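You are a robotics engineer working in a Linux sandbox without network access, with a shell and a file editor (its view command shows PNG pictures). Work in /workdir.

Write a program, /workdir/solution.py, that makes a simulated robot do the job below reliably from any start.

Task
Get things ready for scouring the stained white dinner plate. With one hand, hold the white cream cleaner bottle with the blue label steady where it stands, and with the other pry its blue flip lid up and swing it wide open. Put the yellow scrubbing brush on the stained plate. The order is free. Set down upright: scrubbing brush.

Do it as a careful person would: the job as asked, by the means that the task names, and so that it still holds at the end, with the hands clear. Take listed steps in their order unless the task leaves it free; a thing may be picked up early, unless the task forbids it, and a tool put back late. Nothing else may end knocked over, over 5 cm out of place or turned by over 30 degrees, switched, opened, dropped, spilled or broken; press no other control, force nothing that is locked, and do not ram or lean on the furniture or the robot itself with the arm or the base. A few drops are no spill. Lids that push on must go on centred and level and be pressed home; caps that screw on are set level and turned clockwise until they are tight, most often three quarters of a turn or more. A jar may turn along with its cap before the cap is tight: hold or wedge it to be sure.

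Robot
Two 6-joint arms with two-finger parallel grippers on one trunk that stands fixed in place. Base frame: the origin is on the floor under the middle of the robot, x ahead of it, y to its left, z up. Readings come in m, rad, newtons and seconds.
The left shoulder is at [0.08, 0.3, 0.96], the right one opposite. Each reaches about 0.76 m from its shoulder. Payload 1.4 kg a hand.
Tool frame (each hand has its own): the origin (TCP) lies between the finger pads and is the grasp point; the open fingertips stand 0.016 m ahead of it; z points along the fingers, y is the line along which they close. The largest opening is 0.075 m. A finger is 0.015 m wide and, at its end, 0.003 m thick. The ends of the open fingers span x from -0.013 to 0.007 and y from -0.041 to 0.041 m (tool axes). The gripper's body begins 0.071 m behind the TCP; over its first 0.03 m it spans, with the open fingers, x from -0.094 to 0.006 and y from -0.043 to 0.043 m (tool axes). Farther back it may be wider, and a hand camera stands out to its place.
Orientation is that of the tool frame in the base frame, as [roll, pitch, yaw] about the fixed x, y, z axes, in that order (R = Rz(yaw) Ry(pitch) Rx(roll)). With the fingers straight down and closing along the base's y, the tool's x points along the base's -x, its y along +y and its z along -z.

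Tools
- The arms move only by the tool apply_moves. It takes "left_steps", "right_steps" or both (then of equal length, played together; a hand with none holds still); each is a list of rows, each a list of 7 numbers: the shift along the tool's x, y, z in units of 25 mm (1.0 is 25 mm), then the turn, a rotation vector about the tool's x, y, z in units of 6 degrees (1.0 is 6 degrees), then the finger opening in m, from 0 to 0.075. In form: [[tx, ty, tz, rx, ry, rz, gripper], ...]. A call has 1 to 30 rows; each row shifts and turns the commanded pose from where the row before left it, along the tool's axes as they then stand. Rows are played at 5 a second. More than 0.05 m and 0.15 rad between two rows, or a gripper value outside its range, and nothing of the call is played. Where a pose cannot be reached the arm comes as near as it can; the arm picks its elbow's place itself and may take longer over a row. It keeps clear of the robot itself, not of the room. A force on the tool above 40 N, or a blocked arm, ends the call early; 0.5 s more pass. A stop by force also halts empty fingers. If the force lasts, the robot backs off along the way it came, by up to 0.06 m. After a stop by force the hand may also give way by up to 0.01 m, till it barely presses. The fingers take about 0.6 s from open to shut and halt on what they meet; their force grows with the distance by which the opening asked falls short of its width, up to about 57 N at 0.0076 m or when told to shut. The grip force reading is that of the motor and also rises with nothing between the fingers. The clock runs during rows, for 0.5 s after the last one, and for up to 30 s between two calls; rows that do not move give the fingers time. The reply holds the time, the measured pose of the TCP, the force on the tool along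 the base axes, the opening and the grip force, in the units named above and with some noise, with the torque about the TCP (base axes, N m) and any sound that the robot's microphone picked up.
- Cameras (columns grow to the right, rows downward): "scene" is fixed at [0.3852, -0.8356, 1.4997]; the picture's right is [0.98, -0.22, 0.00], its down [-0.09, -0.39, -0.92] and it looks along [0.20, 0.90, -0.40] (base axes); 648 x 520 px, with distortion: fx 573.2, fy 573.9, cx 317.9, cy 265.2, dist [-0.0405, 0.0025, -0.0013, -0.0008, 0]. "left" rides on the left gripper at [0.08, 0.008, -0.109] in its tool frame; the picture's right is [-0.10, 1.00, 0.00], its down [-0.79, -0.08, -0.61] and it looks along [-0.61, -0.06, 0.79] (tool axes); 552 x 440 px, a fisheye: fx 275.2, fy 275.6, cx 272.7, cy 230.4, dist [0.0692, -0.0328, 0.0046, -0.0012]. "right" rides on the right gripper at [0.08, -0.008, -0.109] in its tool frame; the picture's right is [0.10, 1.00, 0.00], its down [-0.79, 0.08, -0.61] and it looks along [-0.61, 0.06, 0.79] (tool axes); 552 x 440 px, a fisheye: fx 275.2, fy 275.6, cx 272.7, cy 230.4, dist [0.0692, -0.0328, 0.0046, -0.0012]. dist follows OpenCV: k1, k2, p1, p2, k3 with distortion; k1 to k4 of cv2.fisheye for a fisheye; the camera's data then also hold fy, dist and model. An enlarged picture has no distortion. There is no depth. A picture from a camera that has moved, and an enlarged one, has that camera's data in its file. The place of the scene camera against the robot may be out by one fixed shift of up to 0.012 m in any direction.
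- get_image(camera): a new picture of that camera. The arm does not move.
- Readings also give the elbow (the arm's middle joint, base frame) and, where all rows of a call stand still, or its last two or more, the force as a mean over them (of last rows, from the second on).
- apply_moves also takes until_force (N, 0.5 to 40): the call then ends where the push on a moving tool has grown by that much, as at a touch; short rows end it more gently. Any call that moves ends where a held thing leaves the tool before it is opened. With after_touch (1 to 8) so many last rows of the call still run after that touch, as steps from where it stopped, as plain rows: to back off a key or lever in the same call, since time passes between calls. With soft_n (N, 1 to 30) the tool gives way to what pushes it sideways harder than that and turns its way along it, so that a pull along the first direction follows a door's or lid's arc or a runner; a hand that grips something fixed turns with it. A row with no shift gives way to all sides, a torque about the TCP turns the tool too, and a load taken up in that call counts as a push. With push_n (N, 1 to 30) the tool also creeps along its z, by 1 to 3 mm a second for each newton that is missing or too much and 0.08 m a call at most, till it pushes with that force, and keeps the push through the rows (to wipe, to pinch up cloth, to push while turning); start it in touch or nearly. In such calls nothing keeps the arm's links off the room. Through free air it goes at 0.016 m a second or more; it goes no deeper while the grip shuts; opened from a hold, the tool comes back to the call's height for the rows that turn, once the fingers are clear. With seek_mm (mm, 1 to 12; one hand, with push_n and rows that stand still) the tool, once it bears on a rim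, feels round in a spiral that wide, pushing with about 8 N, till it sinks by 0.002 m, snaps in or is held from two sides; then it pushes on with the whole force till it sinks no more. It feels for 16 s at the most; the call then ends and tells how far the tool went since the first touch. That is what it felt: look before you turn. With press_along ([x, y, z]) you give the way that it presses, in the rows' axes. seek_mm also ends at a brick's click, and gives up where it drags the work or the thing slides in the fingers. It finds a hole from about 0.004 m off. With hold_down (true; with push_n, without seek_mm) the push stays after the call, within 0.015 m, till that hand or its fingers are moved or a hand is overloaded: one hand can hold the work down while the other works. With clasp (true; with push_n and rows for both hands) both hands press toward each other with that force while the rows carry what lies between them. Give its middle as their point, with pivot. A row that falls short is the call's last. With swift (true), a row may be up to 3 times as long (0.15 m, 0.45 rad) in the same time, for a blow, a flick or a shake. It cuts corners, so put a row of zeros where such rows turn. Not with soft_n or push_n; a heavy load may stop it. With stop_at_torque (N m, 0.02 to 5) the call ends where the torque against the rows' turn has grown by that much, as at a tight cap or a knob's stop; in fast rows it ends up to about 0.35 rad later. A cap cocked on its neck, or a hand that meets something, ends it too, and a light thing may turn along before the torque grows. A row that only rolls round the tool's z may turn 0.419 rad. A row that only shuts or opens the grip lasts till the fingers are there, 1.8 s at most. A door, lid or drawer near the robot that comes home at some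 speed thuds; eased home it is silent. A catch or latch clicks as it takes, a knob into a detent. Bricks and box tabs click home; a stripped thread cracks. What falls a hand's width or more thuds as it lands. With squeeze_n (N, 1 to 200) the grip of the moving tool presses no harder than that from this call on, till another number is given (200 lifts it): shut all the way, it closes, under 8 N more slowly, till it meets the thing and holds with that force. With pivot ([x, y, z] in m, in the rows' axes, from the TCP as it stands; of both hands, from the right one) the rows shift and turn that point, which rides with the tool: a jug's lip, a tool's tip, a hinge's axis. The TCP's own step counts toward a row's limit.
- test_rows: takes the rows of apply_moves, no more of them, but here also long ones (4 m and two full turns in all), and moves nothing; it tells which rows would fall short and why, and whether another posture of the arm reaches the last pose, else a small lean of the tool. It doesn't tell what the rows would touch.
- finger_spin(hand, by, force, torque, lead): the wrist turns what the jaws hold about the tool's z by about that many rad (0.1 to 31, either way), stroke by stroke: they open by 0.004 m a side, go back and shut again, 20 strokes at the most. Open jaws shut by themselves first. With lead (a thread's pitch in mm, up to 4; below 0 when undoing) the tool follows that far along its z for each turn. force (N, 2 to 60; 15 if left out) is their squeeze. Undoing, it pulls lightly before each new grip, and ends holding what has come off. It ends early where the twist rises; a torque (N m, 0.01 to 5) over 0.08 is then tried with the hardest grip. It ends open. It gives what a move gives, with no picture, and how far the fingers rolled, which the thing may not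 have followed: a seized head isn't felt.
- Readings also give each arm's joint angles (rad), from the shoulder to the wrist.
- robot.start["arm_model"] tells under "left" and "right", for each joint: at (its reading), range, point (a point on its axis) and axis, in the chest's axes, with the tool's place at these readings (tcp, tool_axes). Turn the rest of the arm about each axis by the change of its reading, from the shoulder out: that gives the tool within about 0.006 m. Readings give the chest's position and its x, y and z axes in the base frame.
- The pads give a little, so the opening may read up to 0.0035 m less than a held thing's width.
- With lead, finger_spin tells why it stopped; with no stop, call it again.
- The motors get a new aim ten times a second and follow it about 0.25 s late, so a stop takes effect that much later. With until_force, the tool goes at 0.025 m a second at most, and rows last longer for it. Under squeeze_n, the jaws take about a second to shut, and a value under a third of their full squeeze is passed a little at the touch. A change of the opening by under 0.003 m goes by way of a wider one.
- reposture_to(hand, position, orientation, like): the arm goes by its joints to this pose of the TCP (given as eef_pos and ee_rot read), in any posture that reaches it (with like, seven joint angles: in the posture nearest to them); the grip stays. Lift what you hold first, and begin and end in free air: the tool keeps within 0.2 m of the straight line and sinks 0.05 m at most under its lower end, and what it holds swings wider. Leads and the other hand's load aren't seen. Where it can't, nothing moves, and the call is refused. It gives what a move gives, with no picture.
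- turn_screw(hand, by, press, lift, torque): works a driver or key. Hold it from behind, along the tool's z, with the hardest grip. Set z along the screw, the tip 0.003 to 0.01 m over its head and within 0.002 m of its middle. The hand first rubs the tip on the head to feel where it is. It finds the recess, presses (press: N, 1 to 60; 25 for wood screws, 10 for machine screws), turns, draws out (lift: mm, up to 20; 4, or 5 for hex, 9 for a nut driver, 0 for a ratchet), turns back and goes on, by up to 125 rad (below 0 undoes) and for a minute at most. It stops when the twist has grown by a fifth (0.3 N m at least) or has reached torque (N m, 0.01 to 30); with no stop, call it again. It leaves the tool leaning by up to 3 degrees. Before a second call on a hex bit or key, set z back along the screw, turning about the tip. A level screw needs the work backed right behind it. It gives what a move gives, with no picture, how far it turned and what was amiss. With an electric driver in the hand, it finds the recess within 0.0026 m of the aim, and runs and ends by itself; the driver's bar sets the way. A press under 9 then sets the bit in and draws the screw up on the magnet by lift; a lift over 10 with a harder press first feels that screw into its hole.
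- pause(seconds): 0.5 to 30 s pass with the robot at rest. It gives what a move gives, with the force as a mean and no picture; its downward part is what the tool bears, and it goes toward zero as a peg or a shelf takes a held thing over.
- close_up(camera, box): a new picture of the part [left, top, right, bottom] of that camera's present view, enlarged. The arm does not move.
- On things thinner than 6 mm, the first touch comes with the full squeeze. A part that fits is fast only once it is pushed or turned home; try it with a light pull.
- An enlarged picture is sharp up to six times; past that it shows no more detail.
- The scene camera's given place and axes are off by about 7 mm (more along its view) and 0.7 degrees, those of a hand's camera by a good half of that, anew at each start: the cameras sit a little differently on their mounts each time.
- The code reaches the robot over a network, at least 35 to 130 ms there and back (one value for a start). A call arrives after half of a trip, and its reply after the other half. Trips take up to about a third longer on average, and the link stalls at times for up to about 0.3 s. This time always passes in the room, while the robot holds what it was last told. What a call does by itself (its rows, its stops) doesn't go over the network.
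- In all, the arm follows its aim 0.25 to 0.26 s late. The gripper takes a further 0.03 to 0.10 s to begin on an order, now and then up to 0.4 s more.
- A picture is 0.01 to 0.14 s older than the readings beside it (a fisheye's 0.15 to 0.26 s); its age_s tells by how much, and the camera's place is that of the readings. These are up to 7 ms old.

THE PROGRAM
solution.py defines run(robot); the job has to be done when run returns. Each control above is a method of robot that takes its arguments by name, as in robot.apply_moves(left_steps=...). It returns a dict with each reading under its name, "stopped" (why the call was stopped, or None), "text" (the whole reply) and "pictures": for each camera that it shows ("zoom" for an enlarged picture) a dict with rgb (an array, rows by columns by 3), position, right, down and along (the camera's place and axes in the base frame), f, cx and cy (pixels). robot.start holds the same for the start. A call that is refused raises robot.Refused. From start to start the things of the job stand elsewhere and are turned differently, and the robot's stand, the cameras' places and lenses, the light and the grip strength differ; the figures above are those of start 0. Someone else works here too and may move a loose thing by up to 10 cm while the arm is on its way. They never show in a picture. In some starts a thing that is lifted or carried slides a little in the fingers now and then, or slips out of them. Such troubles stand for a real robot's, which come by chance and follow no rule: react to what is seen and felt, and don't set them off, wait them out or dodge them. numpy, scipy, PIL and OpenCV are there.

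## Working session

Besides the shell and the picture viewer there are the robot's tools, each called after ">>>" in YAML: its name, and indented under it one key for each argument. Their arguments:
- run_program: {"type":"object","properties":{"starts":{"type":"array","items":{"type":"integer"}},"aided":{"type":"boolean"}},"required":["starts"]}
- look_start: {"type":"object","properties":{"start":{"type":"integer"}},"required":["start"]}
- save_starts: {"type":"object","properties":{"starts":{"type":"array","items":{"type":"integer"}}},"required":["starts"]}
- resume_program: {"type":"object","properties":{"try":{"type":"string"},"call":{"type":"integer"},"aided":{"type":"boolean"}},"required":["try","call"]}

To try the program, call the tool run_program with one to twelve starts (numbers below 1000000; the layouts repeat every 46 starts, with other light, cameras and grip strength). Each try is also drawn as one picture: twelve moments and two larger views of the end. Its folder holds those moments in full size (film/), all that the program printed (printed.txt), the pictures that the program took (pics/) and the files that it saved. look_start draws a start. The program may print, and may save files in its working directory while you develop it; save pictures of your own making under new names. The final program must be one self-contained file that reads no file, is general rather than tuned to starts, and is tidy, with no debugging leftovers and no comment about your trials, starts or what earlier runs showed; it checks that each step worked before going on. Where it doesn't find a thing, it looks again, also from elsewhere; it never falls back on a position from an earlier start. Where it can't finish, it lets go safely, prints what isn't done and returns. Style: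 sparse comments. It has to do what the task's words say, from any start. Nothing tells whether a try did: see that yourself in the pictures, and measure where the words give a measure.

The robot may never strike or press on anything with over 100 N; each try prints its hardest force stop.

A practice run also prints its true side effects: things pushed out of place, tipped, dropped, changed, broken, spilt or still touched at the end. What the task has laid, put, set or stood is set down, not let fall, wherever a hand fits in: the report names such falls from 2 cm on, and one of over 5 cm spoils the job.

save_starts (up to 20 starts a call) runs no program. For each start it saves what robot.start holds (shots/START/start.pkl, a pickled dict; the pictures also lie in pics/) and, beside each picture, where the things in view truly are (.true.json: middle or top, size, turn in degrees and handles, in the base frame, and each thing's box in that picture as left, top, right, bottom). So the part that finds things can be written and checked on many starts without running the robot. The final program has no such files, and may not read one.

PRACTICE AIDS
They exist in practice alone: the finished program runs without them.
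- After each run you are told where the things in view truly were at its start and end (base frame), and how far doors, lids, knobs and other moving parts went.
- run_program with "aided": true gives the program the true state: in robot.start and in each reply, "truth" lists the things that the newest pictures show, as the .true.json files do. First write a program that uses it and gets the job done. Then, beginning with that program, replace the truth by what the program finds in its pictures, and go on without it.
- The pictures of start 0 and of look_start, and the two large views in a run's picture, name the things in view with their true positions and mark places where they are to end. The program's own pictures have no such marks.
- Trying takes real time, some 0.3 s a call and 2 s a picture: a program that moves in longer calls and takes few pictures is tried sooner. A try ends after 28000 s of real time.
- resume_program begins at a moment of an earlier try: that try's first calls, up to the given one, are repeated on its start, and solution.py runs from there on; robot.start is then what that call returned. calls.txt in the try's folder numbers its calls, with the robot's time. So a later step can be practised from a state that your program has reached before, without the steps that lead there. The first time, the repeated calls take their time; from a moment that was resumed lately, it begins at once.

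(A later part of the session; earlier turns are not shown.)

>>> run_program:
  starts: [1522,1523,1524,1525,1526,1527,1528,1529,1530,1531,1532,1533]

```text
start 1522: the program ran to its end; ended at 320 s after 226 calls; force stops 0; side effects: none; picture: runs/097_start1522/film.png
truly, at the start (base frame, m): cream cleaner middle [0.602, 0.1, 1.003], turned 18.0 degrees; cream cleaner flip lid middle [0.602, 0.1, 1.11], turned to -0.0 degrees (shut 0.0, open 150.0); scrubbing brush middle [0.507, -0.074, 0.942], turned 43.0 degrees; dinner plate middle [0.77, -0.271, 0.912], turned -90.0 degrees; dishwasher start button middle [0.395, -0.31, 0.771], slid to -0.0 (shut 0.0, open 0.002); dishwasher power button middle [0.395, 0.03, 0.771], slid to -0.0 (shut 0.0, open 0.002); dishwasher program dial middle [0.386, -0.03, 0.777], turned to 0.0 degrees (shut 0.0, open 240.0); dishwasher tablet middle [0.629, 0.603, 0.903], turned -126.0 degrees; washing-up liquid bottle middle [0.754, 0.444, 0.966], turned -135.0 degrees; striped dishcloth middle [0.714, 0.534, 0.922], its own corners [[0.71, 0.453, 0.913], [0.708, 0.455, 0.91], [0.713, 0.452, 0.924], [0.712, 0.452, 0.918]], 27% lying open; checked tea towel middle [0.749, 0.504, 0.903], its own corners [[0.77, 0.353, 0.899], [0.769, 0.355, 0.896], [0.771, 0.35, 0.926], [0.771, 0.348, 0.921]], 27% lying open; bottle cap middle [0.756, 0.444, 1.019], turned -135.0 degrees; pull nozzle middle [0.756, 0.444, 1.037], slid to -0.0 (shut 0.0, open 0.004); dishwasher tablet middle [0.655, 0.654, 0.904], turned -126.0 degrees; scouring sponge middle [0.792, 0.5, 0.922]; sink plug middle [0.792, 0.5, 0.948], turned -133.0 degrees
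truly, at the end (base frame, m): cream cleaner middle [0.599, 0.111, 1.003], turned 20.0 degrees; cream cleaner flip lid middle [0.586, 0.148, 1.114], turned to 148.9 degrees (shut 0.0, open 150.0); scrubbing brush middle [0.776, -0.272, 0.948], turned 2.0 degrees; dinner plate middle [0.772, -0.271, 0.912], turned -90.0 degrees; dishwasher start button middle [0.395, -0.31, 0.771], slid to -0.0 (shut 0.0, open 0.002)
truly, parts that move: cream cleaner flip lid turns from 0 (shut) to 150 (open) degrees: -0 at the start, -0 to 148.9 on the way, 148.9 at the end; dishwasher start button slides from 0 (shut) to 2 (open) mm: -0 at the start, -0 to -0 on the way, -0 at the end; dishwasher power button slides from 0 (shut) to 2 (open) mm: -0 at the start, -0 to -0 on the way, -0 at the end; dishwasher program dial turns from 0 (shut) to 240 (open) degrees: 0 at the start, 0 to 0 on the way, 0 at the end; pull nozzle slides from 0 (shut) to 4 (open) mm: -0 at the start, -0 to -0 on the way, -0 at the end

start 1523: the program ran to its end; ended at 295 s after 210 calls; force stops 0; side effects: none; picture: runs/097_start1523/film.png
truly, at the start (base frame, m): cream cleaner middle [0.522, 0.207, 1.003], turned 86.0 degrees; cream cleaner flip lid middle [0.522, 0.207, 1.11], turned to -0.0 degrees (shut 0.0, open 150.0); scrubbing brush middle [0.514, -0.081, 0.942], turned -138.0 degrees; dinner plate middle [0.82, -0.194, 0.912], turned -90.0 degrees; dishwasher power button middle [0.445, 0.28, 0.771], slid to -0.0 (shut 0.0, open 0.002); dishwasher program dial middle [0.436, 0.22, 0.777], turned to 0.0 degrees (shut 0.0, open 240.0); dishwasher start button middle [0.445, -0.06, 0.771], slid to -0.0 (shut 0.0, open 0.002); middle cupboard drawer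 middle [0.656, -0.386, 0.771], slid to 0.0 (shut 0.0, open 0.473)
truly, at the end (base frame, m): cream cleaner middle [0.522, 0.208, 1.003], turned 86.0 degrees; cream cleaner flip lid middle [0.482, 0.21, 1.114], turned to 150.0 degrees (shut 0.0, open 150.0); scrubbing brush middle [0.818, -0.183, 0.948], turned 174.0 degrees; dinner plate middle [0.82, -0.194, 0.912], turned -90.0 degrees; dishwasher program dial middle [0.436, 0.22, 0.777], turned to 0.0 degrees (shut 0.0, open 240.0)
truly, parts that move: cream cleaner flip lid turns from 0 (shut) to 150 (open) degrees: -0 at the start, -0 to 150 on the way, 150 at the end; dishwasher power button slides from 0 (shut) to 2 (open) mm: -0 at the start, -0 to -0 on the way, -0 at the end; dishwasher program dial turns from 0 (shut) to 240 (open) degrees: 0 at the start, 0 to 0 on the way, 0 at the end; dishwasher start button slides from 0 (shut) to 2 (open) mm: -0 at the start, -0 to -0 on the way, -0 at the end; middle cupboard drawer slides from 0 (shut) to 473 (open) mm: 0 at the start, 0 to 0 on the way, 0 at the end

start 1524: the program ran to its end; ended at 327 s after 234 calls; force stops 0; side effects: none; picture: runs/097_start1524/film.png
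truly, at the start (base frame, m): cream cleaner middle [0.564, 0.151, 1.003], turned 169.0 degrees; cream cleaner flip lid middle [0.564, 0.151, 1.11], turned to -0.0 degrees (shut 0.0, open 150.0); scrubbing brush middle [0.467, 0.016, 0.942], turned -153.0 degrees; dinner plate middle [0.72, -0.085, 0.912], turned -90.0 degrees; dishwasher program dial middle [0.336, 0.32, 0.777], turned to 0.0 degrees (shut 0.0, open 240.0); dishwasher power button middle [0.345, 0.38, 0.771], slid to -0.0 (shut 0.0, open 0.002); dishwasher start button middle [0.345, 0.04, 0.771], slid to -0.0 (shut 0.0, open 0.002); teaspoon middle [0.6, -0.45, 0.907], turned -90.0 degrees; mug middle [0.6, -0.668, 0.947], turned -90.0 degrees
truly, at the end (base frame, m): cream cleaner middle [0.567, 0.149, 1.003], turned 164.0 degrees; cream cleaner flip lid middle [0.556, 0.111, 1.114], turned to 148.4 degrees (shut 0.0, open 150.0); scrubbing brush middle [0.718, -0.087, 0.948], turned -163.0 degrees; dinner plate middle [0.72, -0.085, 0.912], turned -90.0 degrees; dishwasher program dial middle [0.336, 0.32, 0.777], turned to 0.0 degrees (shut 0.0, open 240.0); teaspoon middle [0.6, -0.45, 0.907], turned -90.0 degrees
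truly, parts that move: cream cleaner flip lid turns from 0 (shut) to 150 (open) degrees: -0 at the start, -0 to 148.4 on the way, 148.4 at the end; dishwasher program dial turns from 0 (shut) to 240 (open) degrees: 0 at the start, 0 to 0 on the way, 0 at the end; dishwasher power button slides from 0 (shut) to 2 (open) mm: -0 at the start, -0 to -0 on the way, -0 at the end; dishwasher start button slides from 0 (shut) to 2 (open) mm: -0 at the start, -0 to -0 on the way, -0 at the end
the right hand was stopped: stopped in row 1 (right hand): the held thing left the tool; the commanded pose is now the measured one

start 1525: the program ran to its end; ended at 572 s after 367 calls; force stops 0; side effects: none; picture: runs/097_start1525/film.png
truly, at the start (base frame, m): cream cleaner middle [0.62, 0.137, 1.003], turned -43.0 degrees; cream cleaner flip lid middle [0.62, 0.137, 1.11], turned to -0.0 degrees (shut 0.0, open 150.0); scrubbing brush middle [0.565, -0.057, 0.942], turned -62.0 degrees; dinner plate middle [0.805, -0.113, 0.912], turned -2.0 degrees; dishwasher power button middle [0.445, 0.23, 0.771], slid to -0.0 (shut 0.0, open 0.002); dishwasher program dial middle [0.436, 0.17, 0.777], turned to 0.0 degrees (shut 0.0, open 240.0); dishwasher start button middle [0.445, -0.11, 0.771], slid to -0.0 (shut 0.0, open 0.002); middle cupboard drawer middle [0.656, -0.436, 0.771], slid to 0.0 (shut 0.0, open 0.473)
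truly, at the end (base frame, m): cream cleaner middle [0.62, 0.137, 1.003], turned -44.0 degrees; cream cleaner flip lid middle [0.648, 0.165, 1.114], turned to 147.8 degrees (shut 0.0, open 150.0); scrubbing brush middle [0.807, -0.112, 0.948], turned 13.0 degrees; dinner plate middle [0.805, -0.113, 0.912], turned -2.0 degrees; dishwasher program dial middle [0.436, 0.17, 0.777], turned to 0.0 degrees (shut 0.0, open 240.0)
truly, parts that move: cream cleaner flip lid turns from 0 (shut) to 150 (open) degrees: -0 at the start, -0 to 147.8 on the way, 147.8 at the end; dishwasher power button slides from 0 (shut) to 2 (open) mm: -0 at the start, -0 to -0 on the way, -0 at the end; dishwasher program dial turns from 0 (shut) to 240 (open) degrees: 0 at the start, 0 to 0 on the way, 0 at the end; dishwasher start button slides from 0 (shut) to 2 (open) mm: -0 at the start, -0 to -0 on the way, -0 at the end; middle cupboard drawer slides from 0 (shut) to 473 (open) mm: 0 at the start, 0 to 0 on the way, 0 at the end
the brush has been moved

start 1526: the program ran to its end; ended at 407 s after 272 calls; force stops 0; side effects: none; picture: runs/097_start1526/film.png
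truly, at the start (base frame, m): cream cleaner middle [0.564, 0.148, 1.003], turned -55.0 degrees; cream cleaner flip lid middle [0.564, 0.148, 1.11], turned to -0.0 degrees (shut 0.0, open 150.0); scrubbing brush middle [0.387, -0.137, 0.942], turned -96.0 degrees; dinner plate middle [0.669, -0.16, 0.912], turned 86.0 degrees; dishwasher power button middle [0.345, 0.28, 0.771], slid to -0.0 (shut 0.0, open 0.002); dishwasher program dial middle [0.336, 0.22, 0.777], turned to 0.0 degrees (shut 0.0, open 240.0); teaspoon middle [0.6, -0.55, 0.907], turned -90.0 degrees; middle cupboard drawer middle [0.556, -0.386, 0.771], slid to 0.0 (shut 0.0, open 0.473); dishwasher start button middle [0.345, -0.06, 0.771], slid to -0.0 (shut 0.0, open 0.002)
truly, at the end (base frame, m): cream cleaner middle [0.568, 0.147, 1.003], turned -55.0 degrees; cream cleaner flip lid middle [0.6, 0.169, 1.114], turned to 148.9 degrees (shut 0.0, open 150.0); scrubbing brush middle [0.672, -0.167, 0.948], turned -167.0 degrees; dinner plate middle [0.669, -0.16, 0.912], turned 86.0 degrees; dishwasher program dial middle [0.336, 0.22, 0.777], turned to 0.0 degrees (shut 0.0, open 240.0); dishwasher power button middle [0.345, 0.28, 0.771], slid to -0.0 (shut 0.0, open 0.002)
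truly, parts that move: cream cleaner flip lid turns from 0 (shut) to 150 (open) degrees: -0 at the start, -0 to 148.9 on the way, 148.9 at the end; dishwasher power button slides from 0 (shut) to 2 (open) mm: -0 at the start, -0 to -0 on the way, -0 at the end; dishwasher program dial turns from 0 (shut) to 240 (open) degrees: 0 at the start, 0 to 0 on the way, 0 at the end; middle cupboard drawer slides from 0 (shut) to 473 (open) mm: 0 at the start, 0 to 0 on the way, 0 at the end; dishwasher start button slides from 0 (shut) to 2 (open) mm: -0 at the start, -0 to -0 on the way, -0 at the end
the right hand was stopped: stopped in row 1 (right hand): the held thing left the tool; the commanded pose is now the measured one

start 1527: the program ran to its end; ended at 265 s after 185 calls; force stops 0; side effects: none; picture: runs/097_start1527/film.png
truly, at the start (base frame, m): cream cleaner middle [0.517, 0.169, 1.003], turned -75.0 degrees; cream cleaner flip lid middle [0.517, 0.169, 1.11], turned to -0.0 degrees (shut 0.0, open 150.0); scrubbing brush middle [0.402, -0.146, 0.942], turned 75.0 degrees; dinner plate middle [0.685, -0.246, 0.912], turned -103.0 degrees; dishwasher power button middle [0.345, 0.08, 0.771], slid to -0.0 (shut 0.0, open 0.002); dishwasher start button middle [0.345, -0.26, 0.771], slid to -0.0 (shut 0.0, open 0.002); dishwasher program dial middle [0.336, 0.02, 0.777], turned to 0.0 degrees (shut 0.0, open 240.0); middle cupboard drawer middle [0.556, -0.586, 0.771], slid to 0.0 (shut 0.0, open 0.473); bottle cap middle [0.706, 0.494, 1.019], turned -135.0 degrees; pull nozzle middle [0.706, 0.494, 1.037], slid to -0.0 (shut 0.0, open 0.004); washing-up liquid bottle middle [0.704, 0.494, 0.966], turned -135.0 degrees
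truly, at the end (base frame, m): cream cleaner middle [0.515, 0.169, 1.003], turned -77.0 degrees; cream cleaner flip lid middle [0.554, 0.178, 1.114], turned to 147.9 degrees (shut 0.0, open 150.0); scrubbing brush middle [0.687, -0.247, 0.948], turned 6.0 degrees; dinner plate middle [0.685, -0.246, 0.912], turned -102.0 degrees; dishwasher start button middle [0.345, -0.26, 0.771], slid to -0.0 (shut 0.0, open 0.002); dishwasher power button middle [0.345, 0.08, 0.771], slid to -0.0 (shut 0.0, open 0.002)
truly, parts that move: cream cleaner flip lid turns from 0 (shut) to 150 (open) degrees: -0 at the start, -0 to 147.9 on the way, 147.9 at the end; dishwasher power button slides from 0 (shut) to 2 (open) mm: -0 at the start, -0 to -0 on the way, -0 at the end; dishwasher start button slides from 0 (shut) to 2 (open) mm: -0 at the start, -0 to -0 on the way, -0 at the end; dishwasher program dial turns from 0 (shut) to 240 (open) degrees: 0 at the start, 0 to 0 on the way, 0 at the end; middle cupboard drawer slides from 0 (shut) to 473 (open) mm: 0 at the start, 0 to 0 on the way, 0 at the end; pull nozzle slides from 0 (shut) to 4 (open) mm: -0 at the start, -0 to -0 on the way, -0 at the end

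start 1528: the program ran to its end; ended at 398 s after 267 calls; force stops 0; side effects: none; picture: runs/097_start1528/film.png
truly, at the start (base frame, m): cream cleaner middle [0.602, 0.135, 1.003], turned 11.0 degrees; cream cleaner flip lid middle [0.602, 0.135, 1.11], turned to -0.0 degrees (shut 0.0, open 150.0); scrubbing brush middle [0.629, -0.169, 0.942], turned 87.0 degrees; dinner plate middle [0.82, -0.183, 0.912], turned -90.0 degrees; dishwasher start button middle [0.445, -0.26, 0.771], slid to -0.0 (shut 0.0, open 0.002); dishwasher power button middle [0.445, 0.08, 0.771], slid to -0.0 (shut 0.0, open 0.002); dishwasher program dial middle [0.436, 0.02, 0.777], turned to 0.0 degrees (shut 0.0, open 240.0)
truly, at the end (base frame, m): cream cleaner middle [0.603, 0.135, 1.003], turned 10.0 degrees; cream cleaner flip lid middle [0.596, 0.174, 1.114], turned to 150.0 degrees (shut 0.0, open 150.0); scrubbing brush middle [0.815, -0.183, 0.948], turned 37.0 degrees; dinner plate middle [0.82, -0.183, 0.912], turned -90.0 degrees; dishwasher start button middle [0.445, -0.26, 0.771], slid to -0.0 (shut 0.0, open 0.002)
truly, parts that move: cream cleaner flip lid turns from 0 (shut) to 150 (open) degrees: -0 at the start, -0 to 150 on the way, 150 at the end; dishwasher start button slides from 0 (shut) to 2 (open) mm: -0 at the start, -0 to -0 on the way, -0 at the end; dishwasher power button slides from 0 (shut) to 2 (open) mm: -0 at the start, -0 to -0 on the way, -0 at the end; dishwasher program dial turns from 0 (shut) to 240 (open) degrees: 0 at the start, 0 to 0 on the way, 0 at the end; pull nozzle slides from 0 (shut) to 4 (open) mm: -0 at the start, -0 to -0 on the way, -0 at the end

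start 1529: the program ran to its end; ended at 302 s after 218 calls; force stops 0; side effects: none; picture: runs/097_start1529/film.png
truly, at the start (base frame, m): cream cleaner middle [0.43, 0.216, 1.003], turned 111.0 degrees; cream cleaner flip lid middle [0.43, 0.216, 1.11], turned to -0.0 degrees (shut 0.0, open 150.0); scrubbing brush middle [0.47, 0.047, 0.942], turned -178.0 degrees; dinner plate middle [0.74, -0.008, 0.912], turned -6.0 degrees; dishwasher power button middle [0.395, 0.23, 0.771], slid to -0.0 (shut 0.0, open 0.002); dishwasher start button middle [0.395, -0.11, 0.771], slid to -0.0 (shut 0.0, open 0.002); dishwasher program dial middle [0.386, 0.17, 0.777], turned to 0.0 degrees (shut 0.0, open 240.0); middle cupboard drawer middle [0.606, -0.436, 0.771], slid to 0.0 (shut 0.0, open 0.473)
truly, at the end (base frame, m): cream cleaner middle [0.43, 0.215, 1.003], turned 111.0 degrees; cream cleaner flip lid middle [0.393, 0.2, 1.114], turned to 150.0 degrees (shut 0.0, open 150.0); scrubbing brush middle [0.742, -0.005, 0.948], turned 153.0 degrees; dinner plate middle [0.74, -0.008, 0.912], turned -6.0 degrees; dishwasher program dial middle [0.386, 0.17, 0.777], turned to 0.0 degrees (shut 0.0, open 240.0); dishwasher start button middle [0.395, -0.11, 0.771], slid to -0.0 (shut 0.0, open 0.002)
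truly, parts that move: cream cleaner flip lid turns from 0 (shut) to 150 (open) degrees: -0 at the start, -0 to 150 on the way, 150 at the end; dishwasher power button slides from 0 (shut) to 2 (open) mm: -0 at the start, -0 to -0 on the way, -0 at the end; dishwasher start button slides from 0 (shut) to 2 (open) mm: -0 at the start, -0 to -0 on the way, -0 at the end; dishwasher program dial turns from 0 (shut) to 240 (open) degrees: 0 at the start, 0 to 0 on the way, 0 at the end; middle cupboard drawer slides from 0 (shut) to 473 (open) mm: 0 at the start, 0 to 0 on the way, 0 at the end

start 1530: the program ran to its end; ended at 463 s after 310 calls; force stops 0; side effects: none; picture: runs/097_start1530/film.png
truly, at the start (base frame, m): cream cleaner middle [0.609, 0.203, 1.003], turned 84.0 degrees; cream cleaner flip lid middle [0.609, 0.203, 1.11], turned to -0.0 degrees (shut 0.0, open 150.0); scrubbing brush middle [0.512, -0.13, 0.942], turned -144.0 degrees; dinner plate middle [0.82, -0.201, 0.912], turned -90.0 degrees; dishwasher start button middle [0.445, -0.26, 0.771], slid to -0.0 (shut 0.0, open 0.002); dishwasher power button middle [0.445, 0.08, 0.771], slid to -0.0 (shut 0.0, open 0.002); dishwasher program dial middle [0.436, 0.02, 0.777], turned to 0.0 degrees (shut 0.0, open 240.0)
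truly, at the end (base frame, m): cream cleaner middle [0.609, 0.2, 1.003], turned 81.0 degrees; cream cleaner flip lid middle [0.57, 0.206, 1.114], turned to 150.0 degrees (shut 0.0, open 150.0); scrubbing brush middle [0.816, -0.195, 0.948], turned -171.0 degrees; dinner plate middle [0.82, -0.201, 0.912], turned -90.0 degrees; dishwasher start button middle [0.445, -0.26, 0.771], slid to -0.0 (shut 0.0, open 0.002)
truly, parts that move: cream cleaner flip lid turns from 0 (shut) to 150 (open) degrees: -0 at the start, -0 to 150 on the way, 150 at the end; dishwasher start button slides from 0 (shut) to 2 (open) mm: -0 at the start, -0 to -0 on the way, -0 at the end; dishwasher power button slides from 0 (shut) to 2 (open) mm: -0 at the start, -0 to -0 on the way, -0 at the end; dishwasher program dial turns from 0 (shut) to 240 (open) degrees: 0 at the start, 0 to 0 on the way, 0 at the end; pull nozzle slides from 0 (shut) to 4 (open) mm: -0 at the start, -0 to -0 on the way, -0 at the end

start 1531: the program ran to its end; ended at 259 s after 184 calls; force stops 0; side effects: none; picture: runs/097_start1531/film.png
truly, at the start (base frame, m): cream cleaner middle [0.5, 0.199, 1.003], turned -76.0 degrees; cream cleaner flip lid middle [0.5, 0.199, 1.11], turned to -0.0 degrees (shut 0.0, open 150.0); scrubbing brush middle [0.525, 0.039, 0.942], turned -24.0 degrees; dinner plate middle [0.77, -0.006, 0.912], turned -90.0 degrees; dishwasher power button middle [0.395, 0.28, 0.771], slid to -0.0 (shut 0.0, open 0.002); dishwasher program dial middle [0.386, 0.22, 0.777], turned to 0.0 degrees (shut 0.0, open 240.0); dishwasher start button middle [0.395, -0.06, 0.771], slid to -0.0 (shut 0.0, open 0.002); middle cupboard drawer middle [0.606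, -0.386, 0.771], slid to 0.0 (shut 0.0, open 0.473); teaspoon middle [0.65, -0.55, 0.907], turned -90.0 degrees
truly, at the end (base frame, m): cream cleaner middle [0.499, 0.197, 1.003], turned -76.0 degrees; cream cleaner flip lid middle [0.537, 0.207, 1.114], turned to 149.2 degrees (shut 0.0, open 150.0); scrubbing brush middle [0.77, -0.012, 0.948], turned 9.0 degrees; dinner plate middle [0.77, -0.006, 0.912], turned -90.0 degrees; dishwasher program dial middle [0.386, 0.22, 0.777], turned to 0.0 degrees (shut 0.0, open 240.0)
truly, parts that move: cream cleaner flip lid turns from 0 (shut) to 150 (open) degrees: -0 at the start, -0 to 149.2 on the way, 149.2 at the end; dishwasher power button slides from 0 (shut) to 2 (open) mm: -0 at the start, -0 to -0 on the way, -0 at the end; dishwasher program dial turns from 0 (shut) to 240 (open) degrees: 0 at the start, 0 to 0 on the way, 0 at the end; dishwasher start button slides from 0 (shut) to 2 (open) mm: -0 at the start, -0 to -0 on the way, -0 at the end; middle cupboard drawer slides from 0 (shut) to 473 (open) mm: 0 at the start, 0 to 0 on the way, 0 at the end
the brush has been moved

start 1532: the program ran to its end; ended at 370 s after 258 calls; force stops 0; side effects: none; picture: runs/097_start1532/film.png
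truly, at the start (base frame, m): cream cleaner middle [0.588, 0.196, 1.003], turned -145.0 degrees; cream cleaner flip lid middle [0.588, 0.196, 1.11], turned to -0.0 degrees (shut 0.0, open 150.0); scrubbing brush middle [0.514, -0.113, 0.942], turned 85.0 degrees; dinner plate middle [0.785, -0.166, 0.912], turned 94.0 degrees; dishwasher start button middle [0.495, -0.21, 0.771], slid to -0.0 (shut 0.0, open 0.002); dishwasher power button middle [0.495, 0.13, 0.771], slid to -0.0 (shut 0.0, open 0.002); dishwasher program dial middle [0.486, 0.07, 0.777], turned to 0.0 degrees (shut 0.0, open 240.0); middle cupboard drawer middle [0.706, -0.536, 0.771], slid to 0.0 (shut 0.0, open 0.473)
truly, at the end (base frame, m): cream cleaner middle [0.588, 0.195, 1.003], turned -145.0 degrees; cream cleaner flip lid middle [0.61, 0.163, 1.114], turned to 148.0 degrees (shut 0.0, open 150.0); scrubbing brush middle [0.778, -0.17, 0.948], turned 11.0 degrees; dinner plate middle [0.782, -0.167, 0.912], turned 93.0 degrees; dishwasher start button middle [0.495, -0.21, 0.771], slid to -0.0 (shut 0.0, open 0.002)
truly, parts that move: cream cleaner flip lid turns from 0 (shut) to 150 (open) degrees: -0 at the start, -0 to 148 on the way, 148 at the end; dishwasher start button slides from 0 (shut) to 2 (open) mm: -0 at the start, -0 to -0 on the way, -0 at the end; dishwasher power button slides from 0 (shut) to 2 (open) mm: -0 at the start, -0 to -0 on the way, -0 at the end; dishwasher program dial turns from 0 (shut) to 240 (open) degrees: 0 at the start, 0 to 0 on the way, 0 at the end; middle cupboard drawer slides from 0 (shut) to 473 (open) mm: 0 at the start, 0 to 0 on the way, 0 at the end; pull nozzle slides from 0 (shut) to 4 (open) mm: -0 at the start, -0 to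 -0 on the way, -0 at the end
the brush has been moved

start 1533: the program ran to its end; ended at 334 s after 224 calls; force stops 0; side effects: none; picture: runs/097_start1533/film.png
truly, at the start (base frame, m): cream cleaner middle [0.531, 0.028, 1.003], turned 90.0 degrees; cream cleaner flip lid middle [0.531, 0.028, 1.11], turned to -0.0 degrees (shut 0.0, open 150.0); scrubbing brush middle [0.512, -0.216, 0.942], turned 141.0 degrees; dinner plate middle [0.752, -0.2, 0.912], turned -90.0 degrees; dishwasher power button middle [0.395, 0.23, 0.771], slid to -0.0 (shut 0.0, open 0.002); dishwasher program dial middle [0.386, 0.17, 0.777], turned to 0.0 degrees (shut 0.0, open 240.0); dishwasher start button middle [0.395, -0.11, 0.771], slid to -0.0 (shut 0.0, open 0.002); middle cupboard drawer middle [0.606, -0.436, 0.771], slid to 0.0 (shut 0.0, open 0.473)
truly, at the end (base frame, m): cream cleaner middle [0.528, 0.026, 1.003], turned 90.0 degrees; cream cleaner flip lid middle [0.488, 0.026, 1.114], turned to 150.0 degrees (shut 0.0, open 150.0); scrubbing brush middle [0.749, -0.2, 0.948], turned -172.0 degrees; dinner plate middle [0.752, -0.2, 0.912], turned -90.0 degrees; dishwasher program dial middle [0.386, 0.17, 0.777], turned to 0.0 degrees (shut 0.0, open 240.0); dishwasher start button middle [0.395, -0.11, 0.771], slid to -0.0 (shut 0.0, open 0.002)
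truly, parts that move: cream cleaner flip lid turns from 0 (shut) to 150 (open) degrees: -0 at the start, -0 to 150 on the way, 150 at the end; dishwasher power button slides from 0 (shut) to 2 (open) mm: -0 at the start, -0 to -0 on the way, -0 at the end; dishwasher program dial turns from 0 (shut) to 240 (open) degrees: 0 at the start, 0 to 0 on the way, 0 at the end; dishwasher start button slides from 0 (shut) to 2 (open) mm: -0 at the start, -0 to -0 on the way, -0 at the end; middle cupboard drawer slides from 0 (shut) to 473 (open) mm: 0 at the start, 0 to 0 on the way, 0 at the end
```

```bash
cd /workdir; cmp solution.py dev/final_v14.py && echo same; wc -l solution.py; ls; ls runs | tail -15
```

```text
same
1293 solution.py
dev
pics
runs
shots
solution.py
src
src_v1
src_v10
src_v11
src_v12
src_v13
src_v14
src_v2
src_v3
src_v4
src_v5
src_v6
src_v7a
src_v7b
src_v7c
src_v8
src_v9
start0
096_start1497
096_start1499
096_start1510
097_start1522
097_start1523
097_start1524
097_start1525
097_start1526
097_start1527
097_start1528
097_start1529
097_start1530
097_start1531
097_start1532
097_start1533
```

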